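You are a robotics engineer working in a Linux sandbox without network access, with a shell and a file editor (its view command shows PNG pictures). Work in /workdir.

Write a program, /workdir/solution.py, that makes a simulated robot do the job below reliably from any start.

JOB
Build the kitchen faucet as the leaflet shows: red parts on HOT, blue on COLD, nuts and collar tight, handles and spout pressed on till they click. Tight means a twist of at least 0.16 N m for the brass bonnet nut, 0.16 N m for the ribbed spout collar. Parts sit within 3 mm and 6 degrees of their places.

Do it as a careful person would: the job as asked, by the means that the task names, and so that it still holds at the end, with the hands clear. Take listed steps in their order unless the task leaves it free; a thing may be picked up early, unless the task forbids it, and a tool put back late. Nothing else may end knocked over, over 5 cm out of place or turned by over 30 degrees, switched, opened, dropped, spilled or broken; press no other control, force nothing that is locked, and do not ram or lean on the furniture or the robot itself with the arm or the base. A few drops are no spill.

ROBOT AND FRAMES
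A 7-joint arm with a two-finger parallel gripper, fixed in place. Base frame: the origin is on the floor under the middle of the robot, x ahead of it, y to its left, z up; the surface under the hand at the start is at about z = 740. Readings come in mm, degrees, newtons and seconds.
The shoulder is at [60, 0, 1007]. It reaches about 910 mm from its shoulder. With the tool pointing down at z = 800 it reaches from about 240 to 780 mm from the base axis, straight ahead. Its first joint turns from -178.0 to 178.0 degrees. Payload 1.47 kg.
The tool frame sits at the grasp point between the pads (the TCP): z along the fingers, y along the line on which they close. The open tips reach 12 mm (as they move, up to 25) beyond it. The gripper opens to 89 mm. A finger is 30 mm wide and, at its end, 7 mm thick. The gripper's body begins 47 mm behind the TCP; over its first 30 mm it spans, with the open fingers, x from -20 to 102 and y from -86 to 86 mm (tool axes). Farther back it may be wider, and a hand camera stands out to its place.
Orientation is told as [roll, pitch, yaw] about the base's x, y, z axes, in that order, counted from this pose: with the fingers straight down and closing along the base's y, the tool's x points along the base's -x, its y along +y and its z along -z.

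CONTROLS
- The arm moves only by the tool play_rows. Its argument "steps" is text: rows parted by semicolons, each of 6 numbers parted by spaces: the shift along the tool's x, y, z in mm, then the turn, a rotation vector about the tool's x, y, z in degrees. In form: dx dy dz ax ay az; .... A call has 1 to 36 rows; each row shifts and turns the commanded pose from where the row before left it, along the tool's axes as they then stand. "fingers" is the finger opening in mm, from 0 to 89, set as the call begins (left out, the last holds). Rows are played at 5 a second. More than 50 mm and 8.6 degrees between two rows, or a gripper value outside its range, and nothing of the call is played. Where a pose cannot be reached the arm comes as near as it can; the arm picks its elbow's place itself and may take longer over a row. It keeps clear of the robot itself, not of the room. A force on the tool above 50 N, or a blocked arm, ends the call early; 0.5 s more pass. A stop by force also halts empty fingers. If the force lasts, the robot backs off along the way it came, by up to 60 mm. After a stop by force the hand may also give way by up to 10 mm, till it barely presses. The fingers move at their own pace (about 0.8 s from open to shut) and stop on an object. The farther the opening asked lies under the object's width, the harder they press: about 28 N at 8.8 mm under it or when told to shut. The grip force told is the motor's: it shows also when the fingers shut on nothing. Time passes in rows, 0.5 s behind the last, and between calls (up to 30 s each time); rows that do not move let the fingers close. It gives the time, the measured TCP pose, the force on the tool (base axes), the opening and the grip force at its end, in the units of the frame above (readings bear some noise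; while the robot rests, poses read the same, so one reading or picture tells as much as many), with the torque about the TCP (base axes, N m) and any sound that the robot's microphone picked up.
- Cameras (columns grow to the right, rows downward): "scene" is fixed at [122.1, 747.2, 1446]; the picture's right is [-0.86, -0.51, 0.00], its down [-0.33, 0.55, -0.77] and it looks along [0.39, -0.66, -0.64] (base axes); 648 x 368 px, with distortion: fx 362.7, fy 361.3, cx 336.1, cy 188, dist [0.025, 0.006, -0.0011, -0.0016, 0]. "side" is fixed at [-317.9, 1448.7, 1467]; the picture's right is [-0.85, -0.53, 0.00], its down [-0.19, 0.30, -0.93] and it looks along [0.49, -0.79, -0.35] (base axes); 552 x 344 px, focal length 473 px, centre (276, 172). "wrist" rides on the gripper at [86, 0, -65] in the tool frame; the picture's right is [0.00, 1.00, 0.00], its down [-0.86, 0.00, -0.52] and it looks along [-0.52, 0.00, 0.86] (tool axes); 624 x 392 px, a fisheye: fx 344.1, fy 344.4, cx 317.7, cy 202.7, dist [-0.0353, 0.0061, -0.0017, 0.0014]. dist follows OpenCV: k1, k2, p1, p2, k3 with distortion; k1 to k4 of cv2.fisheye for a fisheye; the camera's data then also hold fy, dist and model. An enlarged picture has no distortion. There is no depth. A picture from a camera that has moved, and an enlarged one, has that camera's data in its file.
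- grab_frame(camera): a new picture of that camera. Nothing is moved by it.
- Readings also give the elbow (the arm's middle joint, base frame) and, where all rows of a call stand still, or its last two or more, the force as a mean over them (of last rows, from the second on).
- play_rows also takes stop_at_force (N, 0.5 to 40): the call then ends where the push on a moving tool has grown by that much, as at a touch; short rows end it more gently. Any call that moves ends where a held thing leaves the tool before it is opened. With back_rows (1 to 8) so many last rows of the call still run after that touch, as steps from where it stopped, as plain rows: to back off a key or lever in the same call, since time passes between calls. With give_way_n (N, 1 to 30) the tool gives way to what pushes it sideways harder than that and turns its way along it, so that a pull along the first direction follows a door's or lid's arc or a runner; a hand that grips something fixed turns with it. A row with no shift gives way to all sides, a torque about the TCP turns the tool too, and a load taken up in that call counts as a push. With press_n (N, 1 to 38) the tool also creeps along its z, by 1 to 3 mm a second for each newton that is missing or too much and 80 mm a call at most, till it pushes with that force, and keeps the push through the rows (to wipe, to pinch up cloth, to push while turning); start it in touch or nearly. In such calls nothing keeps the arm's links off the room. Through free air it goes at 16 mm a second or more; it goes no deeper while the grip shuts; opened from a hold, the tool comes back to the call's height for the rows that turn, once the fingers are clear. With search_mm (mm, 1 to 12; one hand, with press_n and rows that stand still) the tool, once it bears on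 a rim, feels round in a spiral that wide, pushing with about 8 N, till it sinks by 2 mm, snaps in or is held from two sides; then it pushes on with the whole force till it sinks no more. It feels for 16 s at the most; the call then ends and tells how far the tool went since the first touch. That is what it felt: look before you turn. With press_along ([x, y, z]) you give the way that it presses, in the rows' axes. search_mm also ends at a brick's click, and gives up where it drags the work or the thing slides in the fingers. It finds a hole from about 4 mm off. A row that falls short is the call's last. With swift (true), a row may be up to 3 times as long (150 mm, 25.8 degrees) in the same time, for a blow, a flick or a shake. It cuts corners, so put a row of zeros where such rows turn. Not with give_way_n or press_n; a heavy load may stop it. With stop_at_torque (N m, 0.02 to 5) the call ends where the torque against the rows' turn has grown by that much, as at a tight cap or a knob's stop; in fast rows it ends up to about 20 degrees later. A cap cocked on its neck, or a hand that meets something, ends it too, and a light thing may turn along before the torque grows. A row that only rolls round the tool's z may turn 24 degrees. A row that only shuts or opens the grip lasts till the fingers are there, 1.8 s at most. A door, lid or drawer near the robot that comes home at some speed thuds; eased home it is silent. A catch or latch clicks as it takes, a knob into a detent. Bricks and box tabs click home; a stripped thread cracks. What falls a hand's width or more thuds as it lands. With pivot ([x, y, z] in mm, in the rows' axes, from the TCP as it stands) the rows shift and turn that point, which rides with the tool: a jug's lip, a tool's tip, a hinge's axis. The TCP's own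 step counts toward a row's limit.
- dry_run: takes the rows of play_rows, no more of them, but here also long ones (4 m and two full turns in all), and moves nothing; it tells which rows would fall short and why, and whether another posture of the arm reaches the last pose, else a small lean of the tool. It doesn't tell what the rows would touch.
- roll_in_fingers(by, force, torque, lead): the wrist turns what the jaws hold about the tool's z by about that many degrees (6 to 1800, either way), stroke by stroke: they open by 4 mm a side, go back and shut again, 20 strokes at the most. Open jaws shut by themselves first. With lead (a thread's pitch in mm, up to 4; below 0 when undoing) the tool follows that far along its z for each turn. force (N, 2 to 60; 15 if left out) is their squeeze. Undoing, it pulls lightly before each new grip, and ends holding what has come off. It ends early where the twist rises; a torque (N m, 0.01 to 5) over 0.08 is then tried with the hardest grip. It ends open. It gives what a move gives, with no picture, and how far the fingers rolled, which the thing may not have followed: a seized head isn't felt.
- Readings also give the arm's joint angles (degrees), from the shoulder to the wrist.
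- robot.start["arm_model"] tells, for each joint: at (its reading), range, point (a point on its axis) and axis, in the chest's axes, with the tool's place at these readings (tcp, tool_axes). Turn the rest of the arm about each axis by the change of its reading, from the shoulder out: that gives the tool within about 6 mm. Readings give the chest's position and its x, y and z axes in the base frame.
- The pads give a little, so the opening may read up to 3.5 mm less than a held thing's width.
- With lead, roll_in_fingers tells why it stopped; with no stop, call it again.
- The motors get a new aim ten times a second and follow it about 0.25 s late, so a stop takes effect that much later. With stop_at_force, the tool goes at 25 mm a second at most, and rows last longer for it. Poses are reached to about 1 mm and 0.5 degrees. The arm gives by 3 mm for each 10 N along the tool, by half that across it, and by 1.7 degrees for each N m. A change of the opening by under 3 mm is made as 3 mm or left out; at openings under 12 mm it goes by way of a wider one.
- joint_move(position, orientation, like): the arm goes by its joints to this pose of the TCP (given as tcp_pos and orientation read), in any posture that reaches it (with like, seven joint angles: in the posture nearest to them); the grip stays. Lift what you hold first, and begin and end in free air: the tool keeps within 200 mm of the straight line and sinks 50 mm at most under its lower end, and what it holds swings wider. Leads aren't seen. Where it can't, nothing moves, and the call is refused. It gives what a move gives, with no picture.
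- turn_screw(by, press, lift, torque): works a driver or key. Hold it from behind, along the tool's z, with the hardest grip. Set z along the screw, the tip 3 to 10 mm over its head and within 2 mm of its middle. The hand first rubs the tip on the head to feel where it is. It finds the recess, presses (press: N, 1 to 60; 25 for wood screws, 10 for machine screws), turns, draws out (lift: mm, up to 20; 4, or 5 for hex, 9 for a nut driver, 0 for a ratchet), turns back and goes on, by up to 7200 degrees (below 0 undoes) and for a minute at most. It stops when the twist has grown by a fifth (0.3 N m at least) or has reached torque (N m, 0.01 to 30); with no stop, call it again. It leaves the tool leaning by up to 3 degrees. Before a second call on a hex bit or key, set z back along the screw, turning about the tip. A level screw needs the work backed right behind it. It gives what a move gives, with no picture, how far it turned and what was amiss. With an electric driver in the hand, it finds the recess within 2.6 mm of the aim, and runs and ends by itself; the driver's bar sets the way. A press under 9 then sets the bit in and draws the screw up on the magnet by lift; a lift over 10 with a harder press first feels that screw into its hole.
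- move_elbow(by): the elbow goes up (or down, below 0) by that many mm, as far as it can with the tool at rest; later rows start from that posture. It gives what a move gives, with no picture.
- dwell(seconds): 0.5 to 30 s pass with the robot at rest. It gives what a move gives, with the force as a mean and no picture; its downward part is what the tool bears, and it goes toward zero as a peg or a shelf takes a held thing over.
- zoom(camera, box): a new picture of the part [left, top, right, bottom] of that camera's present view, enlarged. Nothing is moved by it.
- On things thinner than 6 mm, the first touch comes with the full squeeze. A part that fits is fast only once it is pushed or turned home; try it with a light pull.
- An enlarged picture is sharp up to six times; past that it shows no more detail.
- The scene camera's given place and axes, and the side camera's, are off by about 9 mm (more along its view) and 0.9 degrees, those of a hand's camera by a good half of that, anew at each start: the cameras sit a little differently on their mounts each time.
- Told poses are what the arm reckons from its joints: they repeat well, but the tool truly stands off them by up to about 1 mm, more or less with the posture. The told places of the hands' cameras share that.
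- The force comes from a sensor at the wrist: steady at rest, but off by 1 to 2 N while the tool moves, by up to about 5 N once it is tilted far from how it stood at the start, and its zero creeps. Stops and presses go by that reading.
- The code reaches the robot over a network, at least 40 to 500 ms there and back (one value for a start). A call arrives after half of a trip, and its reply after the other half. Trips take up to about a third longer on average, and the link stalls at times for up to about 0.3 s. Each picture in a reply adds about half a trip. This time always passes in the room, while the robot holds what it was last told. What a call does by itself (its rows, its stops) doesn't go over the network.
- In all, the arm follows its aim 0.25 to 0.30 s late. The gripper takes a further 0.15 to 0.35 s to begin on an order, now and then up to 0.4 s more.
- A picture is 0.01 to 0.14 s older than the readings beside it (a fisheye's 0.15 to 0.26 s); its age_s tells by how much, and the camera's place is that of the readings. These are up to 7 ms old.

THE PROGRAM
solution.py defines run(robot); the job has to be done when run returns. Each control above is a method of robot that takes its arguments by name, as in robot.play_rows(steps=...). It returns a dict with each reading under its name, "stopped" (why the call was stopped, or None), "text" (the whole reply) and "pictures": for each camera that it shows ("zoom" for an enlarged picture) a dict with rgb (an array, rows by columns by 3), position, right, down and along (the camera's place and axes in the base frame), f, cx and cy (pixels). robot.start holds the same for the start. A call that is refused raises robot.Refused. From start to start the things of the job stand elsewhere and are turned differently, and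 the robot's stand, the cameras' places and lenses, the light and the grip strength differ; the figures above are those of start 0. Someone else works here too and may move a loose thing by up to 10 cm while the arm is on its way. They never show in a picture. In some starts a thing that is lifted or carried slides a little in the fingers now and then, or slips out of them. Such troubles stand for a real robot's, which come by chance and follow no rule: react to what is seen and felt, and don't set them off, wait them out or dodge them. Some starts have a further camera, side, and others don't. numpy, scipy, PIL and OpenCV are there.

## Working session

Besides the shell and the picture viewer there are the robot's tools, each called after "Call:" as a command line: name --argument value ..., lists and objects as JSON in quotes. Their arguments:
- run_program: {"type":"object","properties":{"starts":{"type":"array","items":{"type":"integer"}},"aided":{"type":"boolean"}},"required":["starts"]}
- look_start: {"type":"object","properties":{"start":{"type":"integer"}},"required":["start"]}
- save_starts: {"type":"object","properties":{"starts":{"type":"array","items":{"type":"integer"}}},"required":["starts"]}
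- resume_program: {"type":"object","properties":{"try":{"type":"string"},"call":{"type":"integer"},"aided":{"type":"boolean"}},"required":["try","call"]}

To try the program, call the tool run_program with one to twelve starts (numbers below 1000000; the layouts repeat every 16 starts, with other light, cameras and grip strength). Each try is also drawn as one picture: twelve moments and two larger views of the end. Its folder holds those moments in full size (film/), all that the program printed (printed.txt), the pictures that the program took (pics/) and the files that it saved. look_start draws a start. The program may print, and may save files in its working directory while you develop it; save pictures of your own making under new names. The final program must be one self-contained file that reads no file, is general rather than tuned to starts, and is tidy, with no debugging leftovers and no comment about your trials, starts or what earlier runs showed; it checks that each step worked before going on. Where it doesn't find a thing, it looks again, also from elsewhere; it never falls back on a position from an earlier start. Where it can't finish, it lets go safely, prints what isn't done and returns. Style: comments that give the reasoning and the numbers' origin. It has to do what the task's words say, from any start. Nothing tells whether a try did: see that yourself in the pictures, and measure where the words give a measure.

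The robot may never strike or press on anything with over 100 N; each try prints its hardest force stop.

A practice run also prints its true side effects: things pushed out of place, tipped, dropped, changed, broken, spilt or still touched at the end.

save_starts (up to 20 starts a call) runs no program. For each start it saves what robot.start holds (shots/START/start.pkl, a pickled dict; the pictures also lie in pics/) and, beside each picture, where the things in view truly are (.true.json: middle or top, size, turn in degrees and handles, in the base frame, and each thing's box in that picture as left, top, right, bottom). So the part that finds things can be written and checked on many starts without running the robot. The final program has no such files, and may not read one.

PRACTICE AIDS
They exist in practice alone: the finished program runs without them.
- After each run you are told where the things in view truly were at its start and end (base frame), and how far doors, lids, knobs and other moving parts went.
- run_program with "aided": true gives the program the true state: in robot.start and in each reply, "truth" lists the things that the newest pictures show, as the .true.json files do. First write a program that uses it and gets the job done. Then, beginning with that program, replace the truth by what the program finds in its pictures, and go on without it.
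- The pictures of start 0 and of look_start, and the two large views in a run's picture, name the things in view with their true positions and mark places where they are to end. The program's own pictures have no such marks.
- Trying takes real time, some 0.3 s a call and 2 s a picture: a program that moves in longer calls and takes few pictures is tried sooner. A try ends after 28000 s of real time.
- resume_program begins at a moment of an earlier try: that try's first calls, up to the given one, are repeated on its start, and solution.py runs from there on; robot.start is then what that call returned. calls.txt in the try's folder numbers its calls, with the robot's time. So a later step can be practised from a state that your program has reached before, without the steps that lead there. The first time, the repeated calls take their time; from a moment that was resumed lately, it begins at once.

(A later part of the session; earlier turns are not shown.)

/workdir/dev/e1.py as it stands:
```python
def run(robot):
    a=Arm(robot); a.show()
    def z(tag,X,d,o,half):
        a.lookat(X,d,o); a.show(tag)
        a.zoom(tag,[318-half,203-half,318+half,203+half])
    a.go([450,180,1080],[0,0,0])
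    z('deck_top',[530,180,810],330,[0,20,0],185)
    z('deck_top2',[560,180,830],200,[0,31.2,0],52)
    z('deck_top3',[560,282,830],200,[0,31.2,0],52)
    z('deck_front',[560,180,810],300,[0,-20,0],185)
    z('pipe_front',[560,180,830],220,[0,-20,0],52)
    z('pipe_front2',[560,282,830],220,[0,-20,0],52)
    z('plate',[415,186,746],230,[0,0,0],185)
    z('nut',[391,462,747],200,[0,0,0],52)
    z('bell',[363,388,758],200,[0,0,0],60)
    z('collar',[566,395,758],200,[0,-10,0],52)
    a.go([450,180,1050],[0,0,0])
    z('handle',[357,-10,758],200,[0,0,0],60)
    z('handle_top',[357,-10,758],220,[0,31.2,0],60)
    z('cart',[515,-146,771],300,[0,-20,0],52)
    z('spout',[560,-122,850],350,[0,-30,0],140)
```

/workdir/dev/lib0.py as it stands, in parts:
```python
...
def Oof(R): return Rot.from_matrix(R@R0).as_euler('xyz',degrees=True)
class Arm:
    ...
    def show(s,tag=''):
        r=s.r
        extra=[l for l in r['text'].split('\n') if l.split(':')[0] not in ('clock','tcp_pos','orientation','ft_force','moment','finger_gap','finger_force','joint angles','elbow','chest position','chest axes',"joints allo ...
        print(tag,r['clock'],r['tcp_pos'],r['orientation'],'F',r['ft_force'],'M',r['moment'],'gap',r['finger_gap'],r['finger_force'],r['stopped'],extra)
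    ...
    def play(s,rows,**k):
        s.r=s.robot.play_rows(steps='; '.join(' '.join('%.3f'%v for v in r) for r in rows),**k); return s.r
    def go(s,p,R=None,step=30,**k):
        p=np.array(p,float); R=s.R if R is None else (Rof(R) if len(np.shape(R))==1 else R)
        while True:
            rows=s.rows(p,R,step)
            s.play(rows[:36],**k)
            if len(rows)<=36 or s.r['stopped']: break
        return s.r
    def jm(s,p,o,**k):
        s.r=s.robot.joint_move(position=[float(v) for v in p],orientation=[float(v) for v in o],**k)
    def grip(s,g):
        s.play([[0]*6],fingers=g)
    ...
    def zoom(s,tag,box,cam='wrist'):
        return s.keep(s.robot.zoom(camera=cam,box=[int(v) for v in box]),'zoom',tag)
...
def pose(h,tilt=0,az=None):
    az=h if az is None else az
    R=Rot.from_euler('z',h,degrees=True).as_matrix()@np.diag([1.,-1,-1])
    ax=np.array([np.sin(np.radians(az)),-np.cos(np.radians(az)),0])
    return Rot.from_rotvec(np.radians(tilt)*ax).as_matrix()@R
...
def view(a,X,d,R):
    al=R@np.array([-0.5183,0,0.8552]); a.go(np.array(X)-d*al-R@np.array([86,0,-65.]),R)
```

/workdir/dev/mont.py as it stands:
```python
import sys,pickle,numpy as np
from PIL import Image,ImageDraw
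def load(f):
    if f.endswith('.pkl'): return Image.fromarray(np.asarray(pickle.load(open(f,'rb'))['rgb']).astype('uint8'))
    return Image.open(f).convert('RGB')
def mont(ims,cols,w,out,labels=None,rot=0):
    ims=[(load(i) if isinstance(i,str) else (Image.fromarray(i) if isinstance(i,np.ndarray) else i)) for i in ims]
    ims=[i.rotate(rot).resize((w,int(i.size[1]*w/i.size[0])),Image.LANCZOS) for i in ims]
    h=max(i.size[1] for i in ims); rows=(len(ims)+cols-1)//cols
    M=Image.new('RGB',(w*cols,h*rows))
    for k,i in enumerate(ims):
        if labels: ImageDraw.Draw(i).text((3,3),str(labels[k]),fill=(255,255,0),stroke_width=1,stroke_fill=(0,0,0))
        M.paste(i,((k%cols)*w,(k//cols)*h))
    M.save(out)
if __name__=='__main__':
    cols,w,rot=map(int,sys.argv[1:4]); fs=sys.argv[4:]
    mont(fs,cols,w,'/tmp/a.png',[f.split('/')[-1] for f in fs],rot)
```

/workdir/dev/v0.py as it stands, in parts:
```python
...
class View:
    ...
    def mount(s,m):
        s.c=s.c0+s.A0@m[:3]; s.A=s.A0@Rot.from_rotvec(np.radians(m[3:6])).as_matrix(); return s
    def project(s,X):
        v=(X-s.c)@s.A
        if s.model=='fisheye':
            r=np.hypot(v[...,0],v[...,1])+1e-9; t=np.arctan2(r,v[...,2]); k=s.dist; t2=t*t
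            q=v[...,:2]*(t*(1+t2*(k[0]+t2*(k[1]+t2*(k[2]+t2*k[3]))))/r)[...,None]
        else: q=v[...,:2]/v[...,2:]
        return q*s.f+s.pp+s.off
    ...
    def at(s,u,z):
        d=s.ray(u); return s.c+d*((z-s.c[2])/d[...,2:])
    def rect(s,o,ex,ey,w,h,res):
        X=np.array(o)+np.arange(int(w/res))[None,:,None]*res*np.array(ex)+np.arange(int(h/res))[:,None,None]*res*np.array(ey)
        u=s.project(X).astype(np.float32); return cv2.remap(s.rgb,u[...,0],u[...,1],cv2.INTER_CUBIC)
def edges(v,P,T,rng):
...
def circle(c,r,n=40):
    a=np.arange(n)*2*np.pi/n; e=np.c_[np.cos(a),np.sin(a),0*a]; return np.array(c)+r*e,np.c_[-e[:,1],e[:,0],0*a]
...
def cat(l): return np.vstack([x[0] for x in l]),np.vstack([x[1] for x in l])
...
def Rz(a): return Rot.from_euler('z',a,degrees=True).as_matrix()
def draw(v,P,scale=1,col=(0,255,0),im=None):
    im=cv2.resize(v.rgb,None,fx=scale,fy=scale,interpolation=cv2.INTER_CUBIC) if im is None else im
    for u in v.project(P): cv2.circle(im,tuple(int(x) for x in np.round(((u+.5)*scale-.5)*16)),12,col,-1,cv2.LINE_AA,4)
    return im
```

View /tmp/a.png

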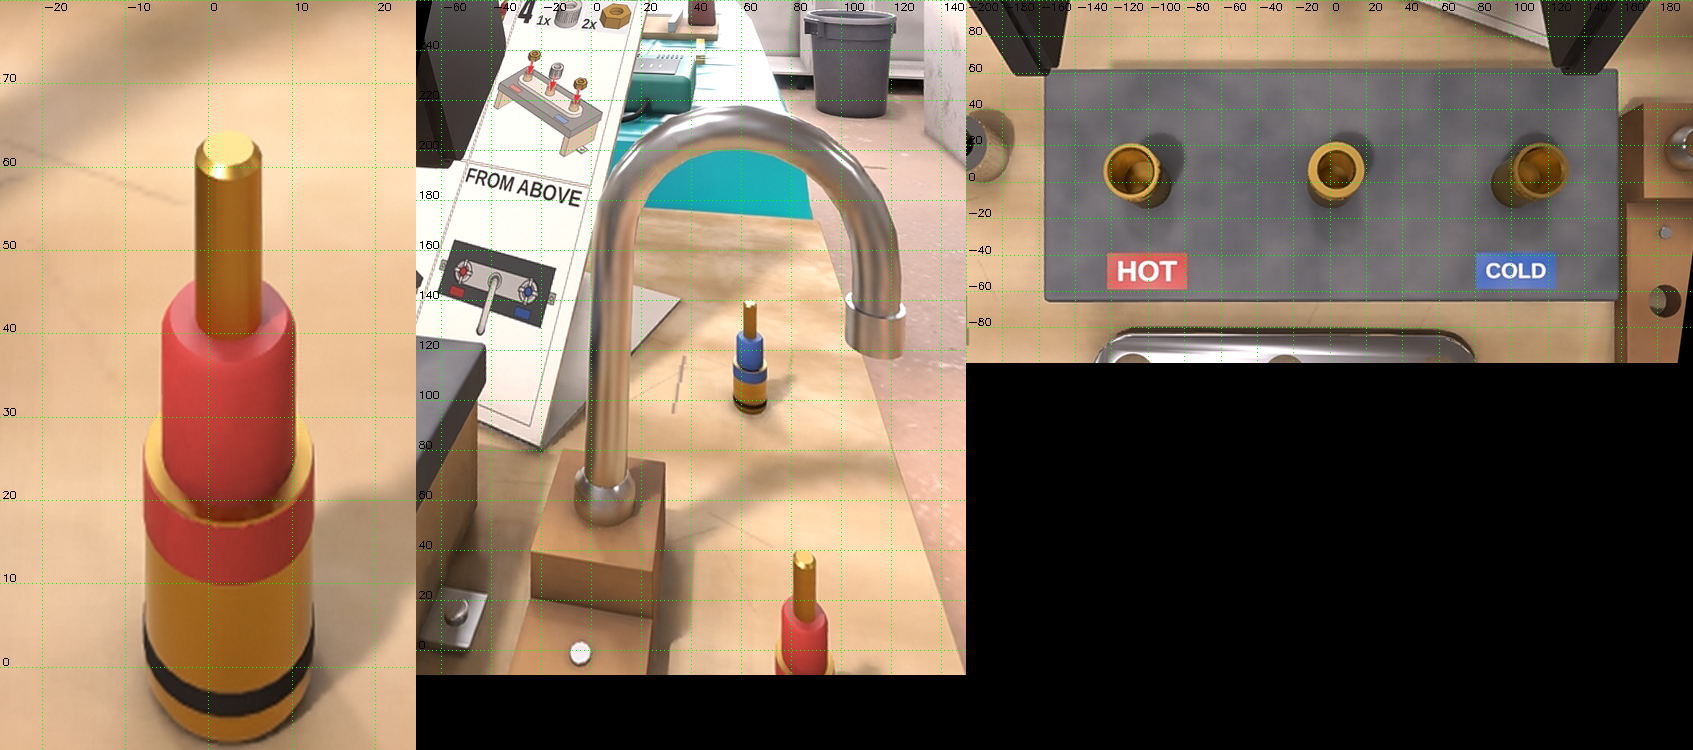

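```bash
cd /workdir; cat > /tmp/c4.py <<'E'
import sys; sys.path.insert(0,'/workdir/dev')
from v0 import *; from mont import mont
np.set_printoptions(precision=2,suppress=True,linewidth=200)
x=np.load('/tmp/x11.npy'); Z=741.5
def L(n): return View(pickle.load(open(f'/workdir/runs/005_start11/{n}.pkl','rb'))).mount(x[:6])
ims=[]
def fit(n,c,circ,top,rngs=(14,10,6,4,3,2)):
    v=L(n); d=v.c-np.r_[c,Z]; az=np.arctan2(d[1],d[0])
    def model(p):
        out=[]
        for i,(r,z,side) in enumerate(circ):
            P,T=circle([p[0],p[1],Z+(top if z==top else p[3+2*i])],p[2+2*i],80); e=(P-P.mean(0))[:,:2]@[np.cos(az),np.sin(az)]
            a=np.cos(np.arange(80)*2*np.pi/80-az); k=(a>side[0])&(a<side[1]); out.append((P[k],T[k]))
        return cat(out)
    p=np.r_[c,[q for r,z,_ in circ for q in (r,z)]].astype(float)
    from itertools import product
    P,T=model(p); best=max(product(np.arange(-3,3.1,.4),repeat=2),key=lambda d:edges(v,P+[*d,0],T,2)[2].sum()); p[:2]+=best
    p0=p.copy()
    for rng in rngs:
        u,nn,w=edges(v,*model(p),rng)
        p=least_squares(lambda p:np.r_[w*((v.project(model(p)[0])-u)*nn).sum(1),.1*(p-p0)],p,loss='cauchy',f_scale=1).x
    print(n,p[:2]-c,p[2:].reshape(-1,2).tolist().__repr__()[:0],p[2:])
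    ims.append(draw(v,model(p)[0])); return v,p
A=(-2,2)
v,p=fit('nut',[391,462],[(8.6,15,A),(8.6,11.5,(-2,-.5))],15)
print('hex',[np.linalg.norm(v.at(np.array(q)/480*624*-1+623,Z+15)[:2]-p[:2]).round(2) for q in [(290,107),(400,191),(370,320),(219,359),(108,265),(149,141)]])
fit('bell',[363,388],[(9,36,A),(16.5,36,A),(23.3,30,A)],36)
fit('collar',[566,395],[(18,30,A),(10,30,A),(8.4,28.3,(-2,-.2))],30)
v,p=fit('handle',[357,-10],[(9.3,33,A)],33)
v2,p2=fit('handle_top',[357,-10],[(9.3,33,A),(12.3,28,A)],33)
fit('cart',[515,-148],[(3,62,A),(4,61,(0,2)),(10.2,26,(0,2)),(10.2,18.5,(.1,2)),(10.2,6.2,(.1,2)),(10.2,3.3,(.1,2))],62,(6,4,3,2))
# handle arm tips by triangulation
def tri(a,b):
    a=623-np.array(a)*1.3;b=623-np.array(b)*1.3
    s=least_squares(lambda X:np.r_[v.project(X)-a,v2.project(X)-b],[357,-10,765]); return np.r_[np.linalg.norm(s.x[:2]-p[:2]),s.x[2]-Z,s.cost]
print(tri((162,383),(168,412)),tri((441,322),(407,361)))
ims.append(v2.rect([p2[0]+35,p2[1]+35,Z+24],[0,-1,0],[-1,0,0],70,70,70/624))
v=L('plate'); im=v.rect([415+40,186+140,Z+12],Rz(-1)@[0,-1,0],Rz(-1)@[-1,0,0],280,90,.2); cv2.imwrite('/tmp/p.png',im[...,::-1])
mont(ims,4,400,'/tmp/a.png')
a=cv2.imread('/tmp/a.png'); cv2.imwrite('/tmp/a.png',np.vstack([a,np.pad(im[...,::-1],((0,0),(0,200),(0,0)))]))
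E
python3 /tmp/c4.py
```

```text
nut [-0.17 -1.16]  [ 8.71 15.    8.73  9.68]
hex [np.float64(19.67), np.float64(19.75), np.float64(19.7), np.float64(19.64), np.float64(19.7), np.float64(19.58)]
bell [-1.7  -2.55]  [ 8.64 36.   15.93 36.   22.41 30.98]
collar [ 0.26 -0.46]  [19.07 30.   10.48 30.    8.96 27.77]
handle [-1.24 -1.51]  [ 8.95 33.  ]
handle_top [-0.61 -1.38]  [ 8.96 33.   11.93 29.34]
cart [-1.74 -0.34]  [ 2.96 62.    4.02 61.03 10.22 26.36 10.17 19.03  9.93  6.53 10.18  4.06]
[28.98 23.3  11.12] [28.63 25.69  0.21]
```

View /tmp/a.png

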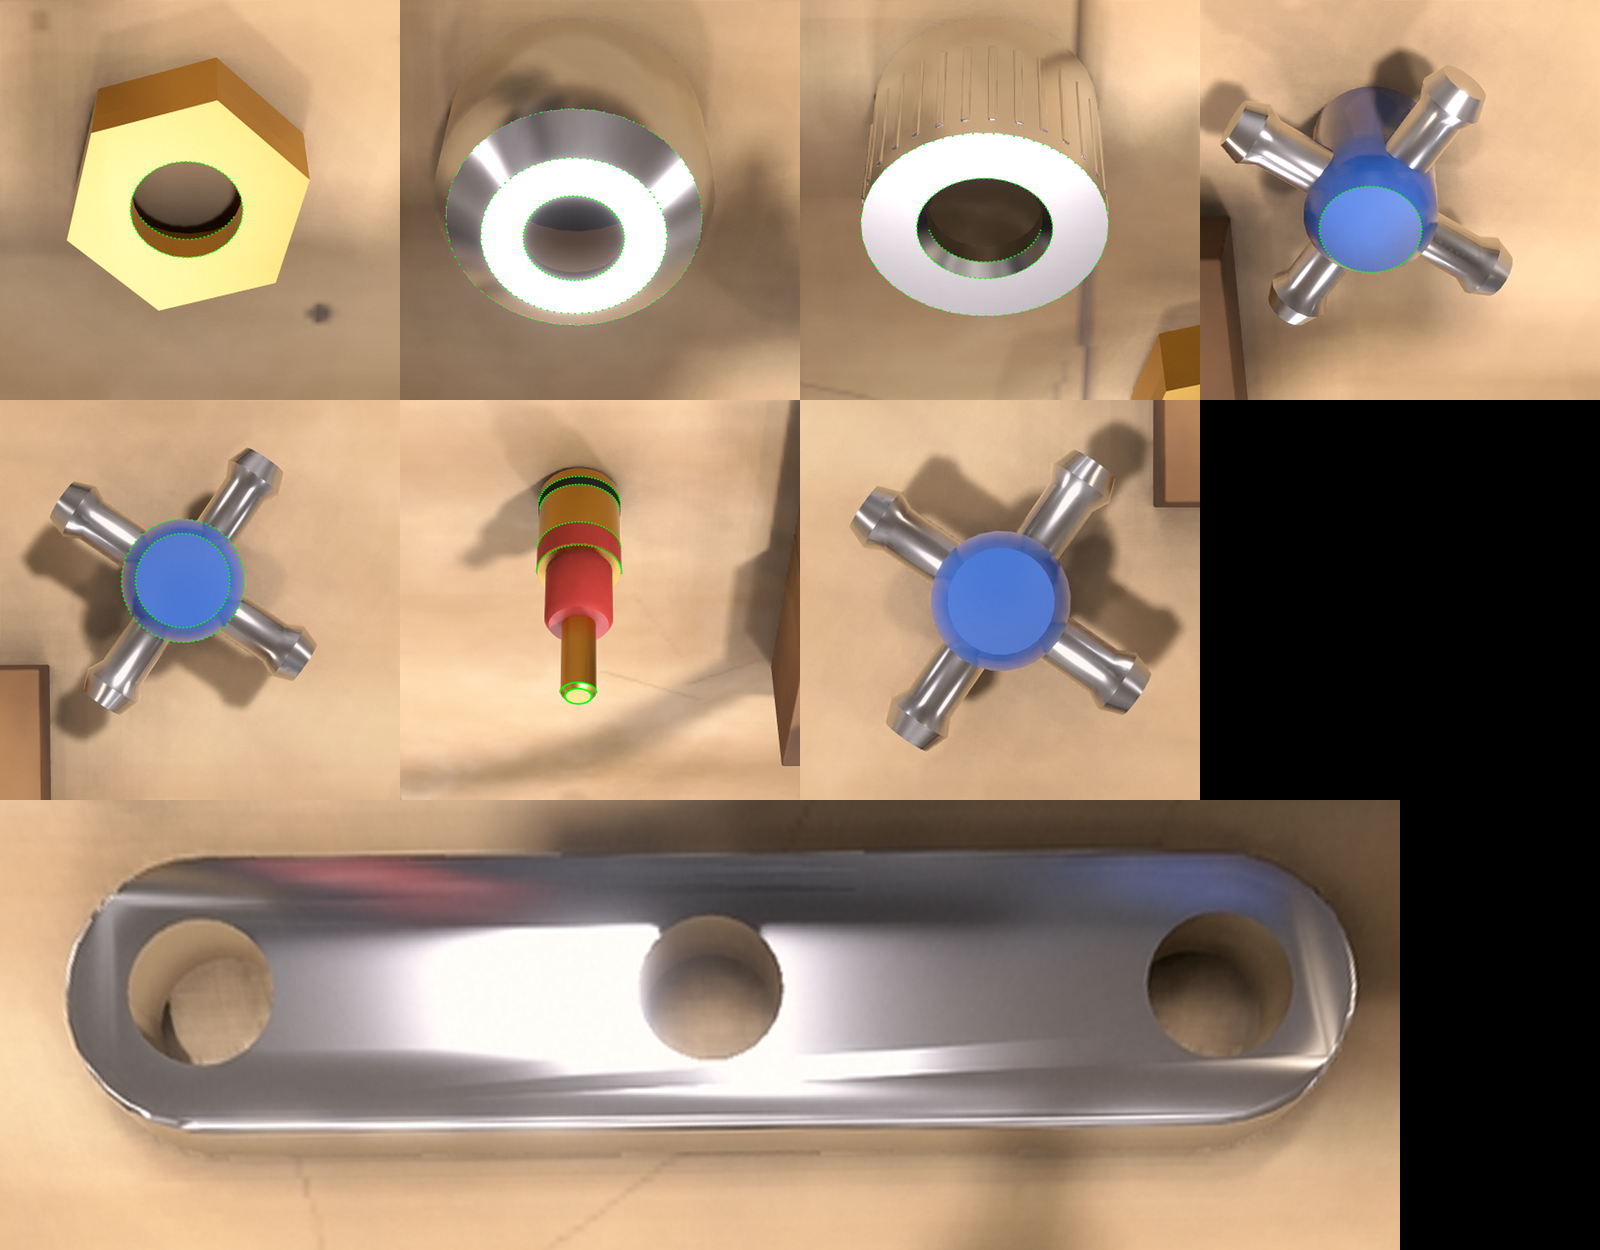

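```bash
cd /workdir
cat >> dev/lib0.py <<'E'
def ext(g): return 25-(55-np.sqrt(55**2-(g/2-8.5)**2))
def exact(a,p,R,**k):
    a.go(p,R,**k)
    for i in range(3):
        if np.linalg.norm(a.p-p)<.25 and np.degrees(np.linalg.norm(Rot.from_matrix(a.R.T@R).as_rotvec()))<.15: break
        a.go(p,R)
def pick(a,xy,h,w,clear,tag,zt=741.5,sq=9):
    R=pose(h); z=zt+clear+ext(w)
    a.go([*a.p[:2],max(a.p[2],960)]); a.go([*xy,960],R,fingers=min(89,w+16)); exact(a,np.array([*xy,z+45]),R); exact(a,np.array([*xy,z]),R); a.show(tag+' down')
    a.grip(max(0,w-sq)); a.show(tag+' grip'); a.go([*xy,z+40],R); a.show(tag+' up'); a.go([*xy,960],R); a.zoom(tag+'_hand',[190,140,450,392])
    return z-zt
D=np.array([529.15,158.47,821.6])
E
cat > dev/e3.py <<'E'
def run(robot):
    a=Arm(robot); a.show()
    a.jm([480,160,1050],Oof(pose(0)),like=[20,0,0,90,0,80,20]); a.show('jm')
    g=pick(a,[414.3,184.6],89,56,2,'plate')
    R=pose(90)
    exact(a,D+[0,0,g+42],R); a.show('over'); a.zoom('plate_over',[150,50,480,392])
    a.go(D+[0,0,g-4],R,step=4,stop_at_force=6); a.show('placed'); print(a.p-D-[0,0,g])
    a.grip(70); a.go(D+[0,0,140],R); a.zoom('plate_done',[150,30,480,392])
    g=pick(a,[514,-147.5],-20,16,27,'cart')
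    R=pose(20); P=D+[0,101.6,33.4]
    a.go(P+[0,0,g+60],R); exact(a,P+[0,0,g+5],R); a.zoom('cart_over',[220,180,420,380])
    a.go(P+[0,0,g-35],R,step=3,stop_at_force=6); a.show('placed'); print(a.p-P-[0,0,g])
    a.play([[0]*6]*8,press_n=15); a.show('pressed'); print(a.p-P-[0,0,g])
    a.grip(30); a.go(P+[0,0,100],R); a.zoom('cart_done',[220,140,420,340])
    g=pick(a,[390.5,460.7],76-30,34,1.5,'nut')
    R=pose(30)
    a.go(P+[0,0,g+60],R); exact(a,P+[0,0,g+40],R); a.zoom('nut_over',[220,180,420,380])
    a.go(P+[0,0,g-15],R,step=3,stop_at_force=5); a.show('placed'); print(a.p-P-[0,0,g])
    a.zoom('nut_on',[220,180,420,380])
E
cat dev/lib0.py dev/e3.py > solution.py
```

```text
(no output)
```

Call:
run_program --starts '[11]' --aided true

```text
start 11: the program ran to its end; ended at 88 s after 71 calls; force stops 8, the hardest at 97 N; side effects: faucet nut1 is still touched; picture: runs/007_start11/film.png
truly, at the start (base frame, mm): chrome deck plate middle [415.0, 186.0, 746.0], turned -91.0 degrees; red valve cartridge middle [515.0, -146.0, 771.0], turned -110.0 degrees; chrome bell cover middle [363.0, 388.0, 758.0], turned 148.0 degrees; blue valve cartridge middle [694.0, -133.0, 771.0], turned -164.0 degrees; chrome bell cover middle [603.0, 523.0, 758.0], turned 9.0 degrees; brass bonnet nut middle [635.0, 443.0, 747.0], turned -43.0 degrees; brass bonnet nut middle [391.0, 462.0, 747.0], turned -104.0 degrees; red cross handle middle [347.0, -141.0, 756.0], turned -161.0 degrees; blue cross handle middle [357.0, -10.0, 756.0], turned -125.0 degrees; ribbed spout collar middle [566.0, 395.0, 755.0], turned 140.0 degrees; gooseneck spout middle [560.0, -122.0, 847.0], turned 0.0 degrees; steel panel cover middle [435.0, 667.0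, 764.0], turned -90.0 degrees
truly, at the end (base frame, mm): chrome deck plate middle [415.0, 186.0, 746.0], turned -91.0 degrees; red valve cartridge middle [658.0, 286.0, 750.0], turned -148.0 degrees; chrome bell cover middle [363.0, 388.0, 758.0], turned 148.0 degrees; blue valve cartridge middle [694.0, -133.0, 771.0], turned -164.0 degrees; chrome bell cover middle [603.0, 523.0, 758.0], turned 9.0 degrees; brass bonnet nut middle [635.0, 443.0, 747.0], turned -43.0 degrees; brass bonnet nut middle [531.0, 262.0, 862.0], turned -120.0 degrees; red cross handle middle [347.0, -141.0, 756.0], turned -161.0 degrees; blue cross handle middle [357.0, -10.0, 756.0], turned -125.0 degrees; ribbed spout collar middle [566.0, 395.0, 755.0], turned 140.0 degrees; gooseneck spout middle [568.0, -122.0, 847.0], turned 9.0 degrees; faucet leaflet middle [791.0, 146.0, 873.0], turned -110.0 degrees; green ground bar middle [570.0, 640.0, 755.0], turned -90.0 degrees; steel panel cover middle [435.0, 667.0, 764.0], turned -90.0 degrees; cable grommet middle [620.0, 680.0, 754.0], turned -90.0 degrees
ose now lies on the row's line, as far along as the tool got ['stops so far: 4, the hardest at 97 N', "stopped in row 12: the force on the tool changed by as much as was asked; the commanded pose now lies on the row's line, as far along as the tool got"]
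[ 0.95        0.43       -1.62713292]
cart down 44.7 [518.8, -154.5, 801.9] [-1.2, 1.6, 158.7] F [3.9, -7.1, 5.9] M [0.71, -0.06, -0.17] gap 32.3 0.0 None ['stops so far: 8, the hardest at 97 N']
cart grip 45.9 [517.9, -155.1, 801.3] [-1.4, 1.5, 158.5] F [2.4, -9.5, 7.8] M [0.71, -0.37, -0.54] gap 16.5 23.1 None ['mean force: [2.43, -9.44, 7.72]', 'stops so far: 8, the hardest at 97 N']
cart up 47.0 [507.7, -149.7, 818.5] [-1.1, -4.9, 158.3] F [2.1, -12.9, -5.1] M [1.26, 0.39, -0.54] gap 16.5 22.3 None ['stops so far: 8, the hardest at 97 N']
placed 57.0 [529.8, 262.7, 913.1] [-0.1, 0.6, -159.7] F [0.2, -0.4, 0.0] M [0.05, 0.03, -0.01] gap 15.8 22.1 stopped in row 4: the force on the tool changed by as much as was asked; the commanded pose now lies on the row's line, as far along as the tool got ['stops so far: 8, the hardest at 97 N', "stopped in row 4: the force on the tool changed by as much as was asked; the commanded pose now lies on the row's line, as far along as the tool got"]
[0.65       2.63       6.10227277]
pressed 59.2 [534.5, 263.3, 912.0] [-0.3, 1.5, -159.8] F [2.5, -0.6, 13.2] M [0.05, 0.07, 0.0] gap 16.5 23.2 None ['mean force: [0.74, -1.55, 11.93]', 'stops so far: 8, the hardest at 97 N']
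[5.35       3.23       5.00227277]
nut down 73.6 [389.9, 460.1, 767.1] [-0.5, 0.2, -134.2] F [0.5, 0.0, -0.1] M [0.01, 0.05, 0.0] gap 50.2 0.1 None ['stops so far: 8, the hardest at 97 N']
nut grip 75.0 [390.0, 460.0, 767.1] [-0.5, 0.2, -134.2] F [0.5, 0.0, 0.0] M [0.02, 0.05, 0.0] gap 34.0 23.9 None ['mean force: [0.45, -0.04, -0.1]', 'stops so far: 8, the hardest at 97 N']
nut up 76.0 [390.4, 460.7, 806.4] [0.1, -0.3, -134.1] F [0.3, -0.2, -0.5] M [0.02, 0.02, -0.01] gap 34.0 23.1 None ['stops so far: 8, the hardest at 97 N']
placed 87.8 [529.6, 260.6, 881.2] [0.0, 0.0, -150.1] F [0.5, -0.2, 0.5] M [0.03, 0.07, 0.0] gap 34.0 23.9 stopped in row 16: the force on the tool changed by as much as was asked; the commanded pose now lies on the row's line, as far along as the tool got ['stops so far: 8, the hardest at 97 N', "stopped in row 16: the force on the tool changed by as much as was asked; the commanded pose now lies on the row's line, as far along as the tool got"]
[0.45       0.53       0.36078764]
```

```bash
cd /workdir; cut -c1-330 runs/007_start11/printed.txt | head -12; cut -c1-100 runs/007_start11/calls.txt | head -30 | tr '\n' ';'; cd runs/007_start11; python3 ../../dev/mont.py 4 400 180 plate_hand.pkl cart_hand.pkl cart_over.pkl nut_hand.pkl
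```

```text
 0.0 [393.3, 361.3, 1079.3] [0.0, 0.0, -0.1] F [0.0, 0.0, 0.0] M [0.0, 0.0, 0.0] gap 88.8 0.0 None []
jm 3.8 [480.0, 160.0, 1049.8] [0.0, -0.1, -179.8] F [0.4, 0.0, -0.1] M [-0.01, 0.06, 0.0] gap 88.8 0.0 None []
plate down 16.6 [415.1, 186.9, 792.2] [4.5, 1.3, -91.5] F [-6.0, -2.4, 4.0] M [0.16, -0.42, -0.11] gap 71.6 0.0 stopped in row 1: the force on the tool passed its limit at 63 N (the readings are from after the stop); the commanded pose is now the measured one ['stops so far: 4, the hardest at 97 N', 'stopped in row 1: the force 
plate grip 17.8 [416.1, 187.0, 792.1] [3.7, 0.9, -91.5] F [0.3, -0.3, -0.3] M [0.05, 0.04, 0.0] gap 46.5 0.0 None ['mean force: [-1.83, -0.91, 1.15]', 'stops so far: 4, the hardest at 97 N']
plate up 18.7 [414.6, 184.8, 805.1] [0.0, 0.3, -90.9] F [0.1, -0.5, -0.3] M [0.08, -0.01, 0.0] gap 46.5 0.0 None ['stops so far: 4, the hardest at 97 N']
over 24.8 [529.6, 158.0, 887.6] [-0.3, -0.4, -90.3] F [0.1, -0.2, -0.6] M [0.03, 0.01, -0.01] gap 46.5 0.0 None ['stops so far: 4, the hardest at 97 N']
placed 28.3 [530.1, 158.9, 843.4] [-0.1, 0.1, -89.8] F [-0.3, -0.1, 0.9] M [0.0, 0.0, -0.01] gap 46.5 0.0 stopped in row 12: the force on the tool changed by as much as was asked; the commanded pose now lies on the row's line, as far along as the tool got ['stops so far: 4, the hardest at 97 N', "stopped in row 12: the force on 
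[ 0.95        0.43       -1.62713292]
cart down 44.7 [518.8, -154.5, 801.9] [-1.2, 1.6, 158.7] F [3.9, -7.1, 5.9] M [0.71, -0.06, -0.17] gap 32.3 0.0 None ['stops so far: 8, the hardest at 97 N']
cart grip 45.9 [517.9, -155.1, 801.3] [-1.4, 1.5, 158.5] F [2.4, -9.5, 7.8] M [0.71, -0.37, -0.54] gap 16.5 23.1 None ['mean force: [2.43, -9.44, 7.72]', 'stops so far: 8, the hardest at 97 N']
cart up 47.0 [507.7, -149.7, 818.5] [-1.1, -4.9, 158.3] F [2.1, -12.9, -5.1] M [1.26, 0.39, -0.54] gap 16.5 22.3 None ['stops so far: 8, the hardest at 97 N']
placed 57.0 [529.8, 262.7, 913.1] [-0.1, 0.6, -159.7] F [0.2, -0.4, 0.0] M [0.05, 0.03, -0.01] gap 15.8 22.1 stopped in row 4: the force on the tool changed by as much as was asked; the commanded pose now lies on the row's line, as far along as the tool got ['stops so far: 8, the hardest at 97 N', "stopped in row 4: the force on
1 3.8 s joint_move;2 4.7 s play_rows;3 7.9 s play_rows;4 9.7 s play_rows;5 10.6 s play_rows;6 11.4 s play_rows;7 12.2 s play_rows;8 13.3 s play_rows;9 14.5 s play_rows;10 15.6 s play_rows;11 16.6 s play_rows;12 17.8 s play_rows;13 18.7 s play_rows;14 20.5 s play_rows;15 20.6 s zoom;16 22.3 s play_rows;17 23.1 s play_rows;18 24.0 s play_rows;19 24.8 s play_rows;20 24.9 s zoom;21 28.3 s play_rows;22 29.5 s play_rows;23 31.0 s play_rows;24 31.1 s zoom;25 32.0 s play_rows;26 35.8 s play_rows;27 37.5 s play_rows;28 38.7 s play_rows;29 39.9 s play_rows;30 40.8 s play_rows;
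```

View /workdir/runs/007_start11/film.png

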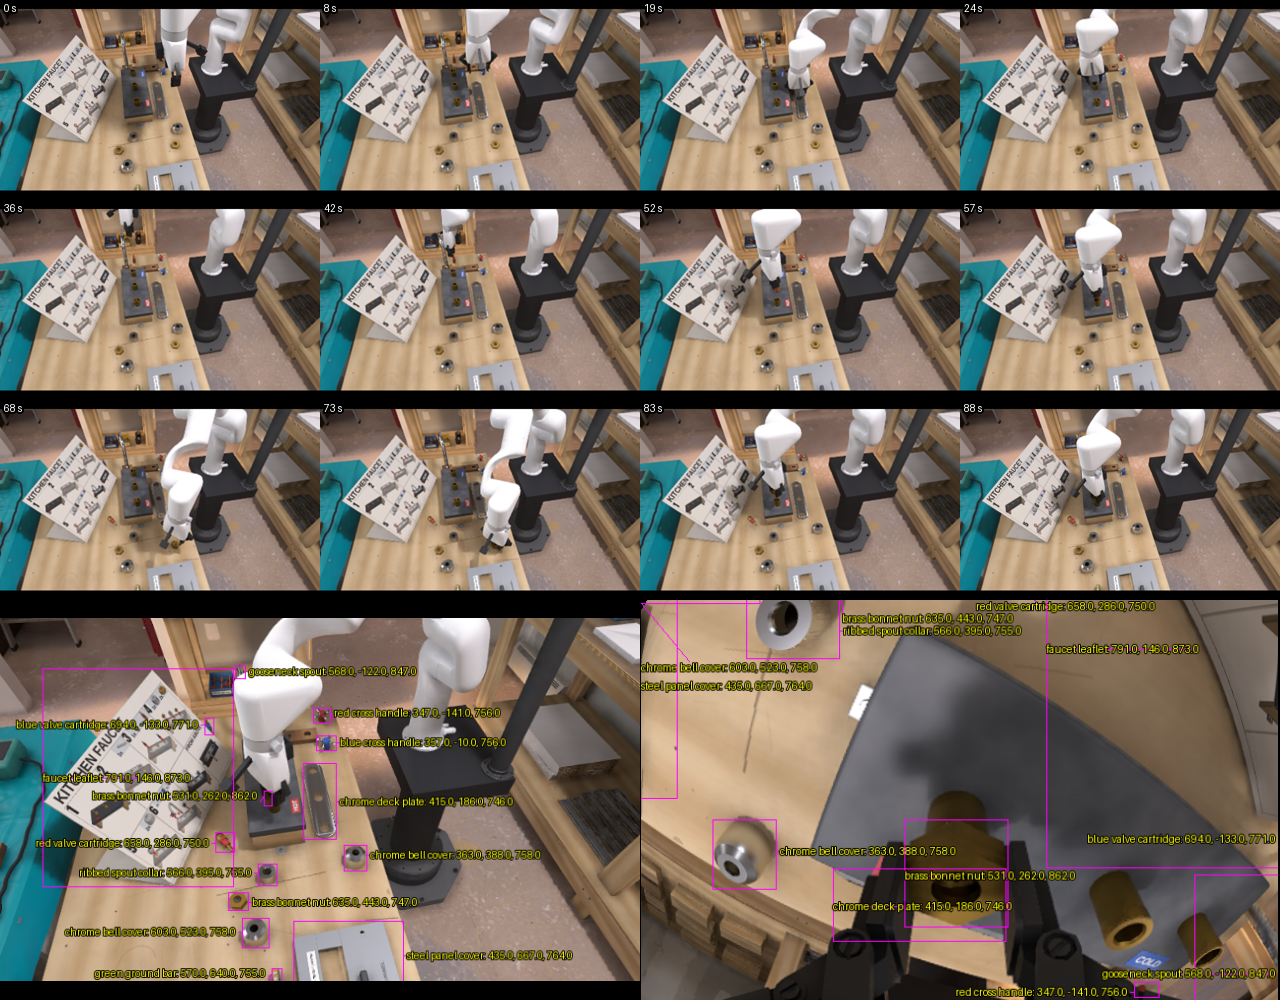

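View /tmp/a.png

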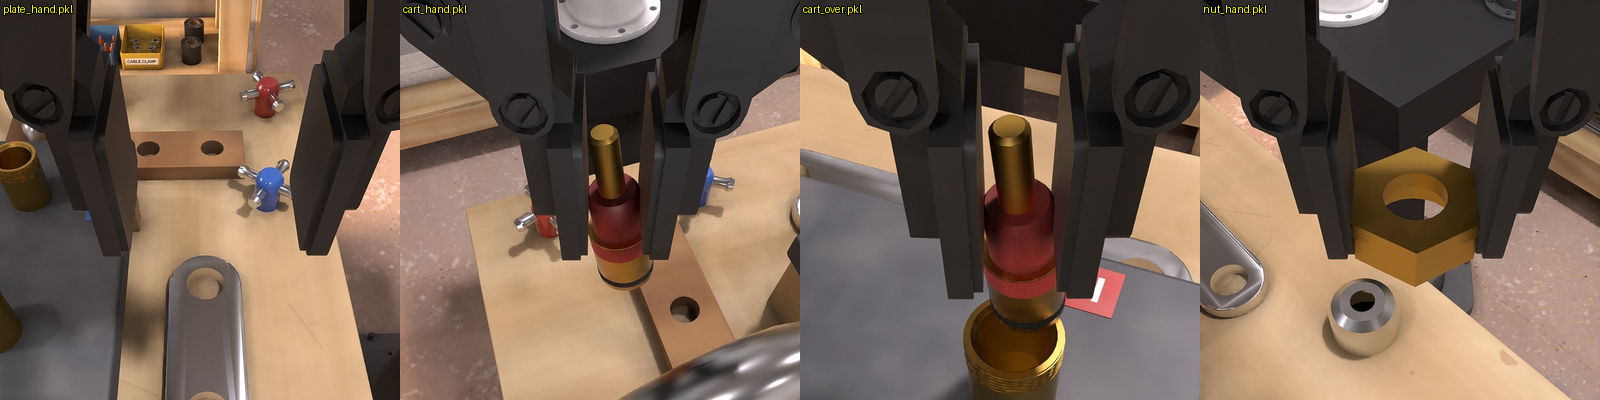

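```bash
cd /workdir
cat > dev/e4.py <<'E'
def run(robot):
    a=Arm(robot)
    a.jm([380,250,1080],Oof(pose(0)),like=[20,0,0,90,0,80,20])
    s=robot.start['pictures']['scene']; P=np.array([380,250,1090.])
    d=s['position']-(P+[0,0,70]); d/=np.linalg.norm(d)
    z=np.array([0,0,-1.]); z=z-d*(z@d); z/=np.linalg.norm(z)
    def snap(tag,half):
        v=a.p-90*a.R[:,2]-s['position']; u=[s['cx']+s['f']*(v@s['right'])/(v@s['along']),s['cy']+s['f']*(v@s['down'])/(v@s['along'])]
        a.zoom(tag,[max(0,u[0]-half),max(0,u[1]-half),u[0]+half,u[1]+half],'scene'); a.show(tag); print(a.r['joint angles'])
    P=np.array([400,300,1030.])
    d=s['position']-(P+[0,0,60]); d/=np.linalg.norm(d); z=np.array([0,0,-1.]); z=z-d*(z@d); z/=np.linalg.norm(z)
    x=np.cross(d,z); exact(a,P,np.c_[x,d,z],fingers=40); snap('side',100)
    R=np.c_[d,np.cross(z,d),z]
    for g in (89,62,30,0):
        exact(a,P,R,fingers=g); a.grip(g); snap(f'front{g}',80)
    a.go([400,100,1050],pose(0),fingers=89)
    for k,(X,d,R) in enumerate([([480,-67,760],380,pose(0,31)),([480,-67,760],380,pose(0,10)),([480,-67,760],380,pose(-90,5,-90))]):
        view(a,X,d,R); a.show('h'); a.zoom(f'hold{k}',[150,35,486,371])
E
cat dev/lib0.py dev/e4.py > solution.py
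```

```text
(no output)
```

Call:
run_program --starts '[11]'

```text
start 11: the program ran to its end; ended at 44 s after 37 calls; force stops 0; side effects: none; picture: runs/008_start11/film.png
truly, at the start (base frame, mm): chrome deck plate middle [415.0, 186.0, 746.0], turned -91.0 degrees; red valve cartridge middle [515.0, -146.0, 771.0], turned -110.0 degrees; chrome bell cover middle [363.0, 388.0, 758.0], turned 148.0 degrees; blue valve cartridge middle [694.0, -133.0, 771.0], turned -164.0 degrees; chrome bell cover middle [603.0, 523.0, 758.0], turned 9.0 degrees; brass bonnet nut middle [635.0, 443.0, 747.0], turned -43.0 degrees; brass bonnet nut middle [391.0, 462.0, 747.0], turned -104.0 degrees; red cross handle middle [347.0, -141.0, 756.0], turned -161.0 degrees; blue cross handle middle [357.0, -10.0, 756.0], turned -125.0 degrees; ribbed spout collar middle [566.0, 395.0, 755.0], turned 140.0 degrees; gooseneck spout middle [560.0, -122.0, 847.0], turned 0.0 degrees; steel panel cover middle [435.0, 667.0, 764.0], turned -90.0 degrees
truly, at the end (base frame, mm): chrome deck plate middle [415.0, 186.0, 746.0], turned -91.0 degrees; red valve cartridge middle [515.0, -146.0, 771.0], turned -110.0 degrees; chrome bell cover middle [363.0, 388.0, 758.0], turned 148.0 degrees; blue valve cartridge middle [694.0, -133.0, 771.0], turned -164.0 degrees; chrome bell cover middle [603.0, 523.0, 758.0], turned 9.0 degrees; brass bonnet nut middle [635.0, 443.0, 747.0], turned -43.0 degrees; brass bonnet nut middle [391.0, 462.0, 747.0], turned -104.0 degrees; red cross handle middle [347.0, -141.0, 756.0], turned -161.0 degrees; blue cross handle middle [357.0, -10.0, 756.0], turned -125.0 degrees; ribbed spout collar middle [566.0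, 395.0, 755.0], turned 140.0 degrees; gooseneck spout middle [560.0, -122.0, 847.0], turned 0.0 degrees
side 12.3 [400.2, 300.6, 1029.7] [38.8, 0.2, -11.6] F [0.1, 0.4, -0.3] M [-0.02, -0.03, -0.02] gap 39.6 0.0 None []
[87.3, -36.5, -49.9, 142.5, -3.7, 32.2, -129.7]
front89 19.1 [400.3, 300.1, 1030.4] [-0.3, 39.1, -101.3] F [-0.3, 0.1, -0.3] M [0.02, -0.04, -0.03] gap 88.8 0.0 None ['mean force: [-0.22, -0.02, -0.27]']
[68.8, -27.6, -33.3, 141.7, 20.7, 34.4, -58.4]
front62 23.9 [399.6, 299.1, 1030.2] [0.3, 38.6, -101.4] F [-0.3, 0.0, -0.5] M [0.05, -0.05, -0.03] gap 62.0 0.1 None ['mean force: [-0.28, 0.0, -0.54]']
[67.9, -27.7, -32.2, 142.1, 19.8, 34.1, -57.2]
front30 28.9 [399.8, 300.3, 1030.1] [0.3, 38.6, -101.3] F [0.0, -0.3, -0.1] M [0.04, 0.0, 0.0] gap 30.0 0.1 None ['mean force: [-0.04, -0.28, 0.0]']
[68.0, -27.6, -32.2, 142.0, 19.9, 34.0, -57.3]
front0 33.7 [400.3, 300.1, 1029.9] [-0.2, 38.8, -101.9] F [-0.1, 0.1, -0.2] M [0.01, -0.03, -0.02] gap 0.0 23.1 None ['mean force: [-0.11, 0.08, -0.13]']
[68.1, -27.5, -32.5, 141.9, 20.4, 34.1, -57.5]
h 39.0 [441.3, -66.9, 1039.1] [0.1, 30.6, -179.6] F [-0.4, -0.4, 0.1] M [0.06, -0.04, 0.01] gap 88.8 0.0 None []
h 40.6 [544.8, -67.5, 1036.4] [0.1, 10.1, 179.5] F [0.3, -0.3, 0.0] M [0.03, 0.01, 0.0] gap 88.8 0.2 None []
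h 43.9 [479.7, -155.4, 1028.3] [-0.1, 4.7, 90.2] F [0.2, -0.3, -0.7] M [0.05, 0.02, -0.01] gap 88.8 0.0 None []
```

```bash
cd /workdir; cat >> dev/v0.py <<'E'
def grid(im,res,st,x0,y0,sy,sx=1):
    im=im.copy()
    for k in range(0,im.shape[1]):
        x=x0+sx*k*res
        if abs(x/st-round(x/st))*st<res/2: im[::4,k]=(0,255,0); cv2.putText(im,'%d'%round(x),(k-8,10),0,.33,(255,255,0))
    for k in range(0,im.shape[0]):
        y=y0+sy*k*res
        if abs(y/st-round(y/st))*st<res/2: im[k,::4]=(0,255,0); cv2.putText(im,'%d'%round(y),(2,k-2),0,.33,(255,255,0))
    return im
def hs(ims):
    H=max(i.shape[0] for i in ims); return np.hstack([np.pad(i,((0,H-i.shape[0]),(0,0),(0,0))) for i in ims])
def vs(ims):
    W=max(i.shape[1] for i in ims); return np.vstack([np.pad(i,((0,0),(0,W-i.shape[1]),(0,0))) for i in ims])
E
cat > /tmp/c5.py <<'E'
import sys; sys.path.insert(0,'/workdir/dev')
from v0 import *
def L(n): return View(pickle.load(open(f'/workdir/runs/008_start11/{n}.pkl','rb')))
ims=[]
for n,ax,w,top in [('side',0,280,310),('front89',1,200,310),('front62',1,200,310),('front30',1,200,310)]:
    v=L(n); R=v.pic['R']; p=v.pic['tcp']
    im=v.rect(p-R[:,ax]*w/2-R[:,2]*top,R[:,ax],R[:,2],w,top+50,.5); im=(255*(im/255.)**.6).astype('uint8')
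    ims.append(grid(im,.5,20,-w/2,-top,1))
x=np.load('/tmp/x11.npy'); h=[]
for z in (-80+20,-80+50):
    v=L('hold0').mount(x[:6]); h.append(grid(v.rect(x[6:9]+[-190,-160,z],[1,0,0],[0,-1,0],290,130,.5),.5,20,-190,-160,-1))
v=L('hold2').mount(x[:6]); h.append(grid(v.rect(x[6:9]+[-190,-160,-60],[1,0,0],[0,-1,0],290,130,.5),.5,20,-190,-160,-1))
cv2.imwrite('/tmp/a.png',vs([hs(ims),hs(h)])[...,::-1])
E
python3 /tmp/c5.py
```

```text
(no output)
```

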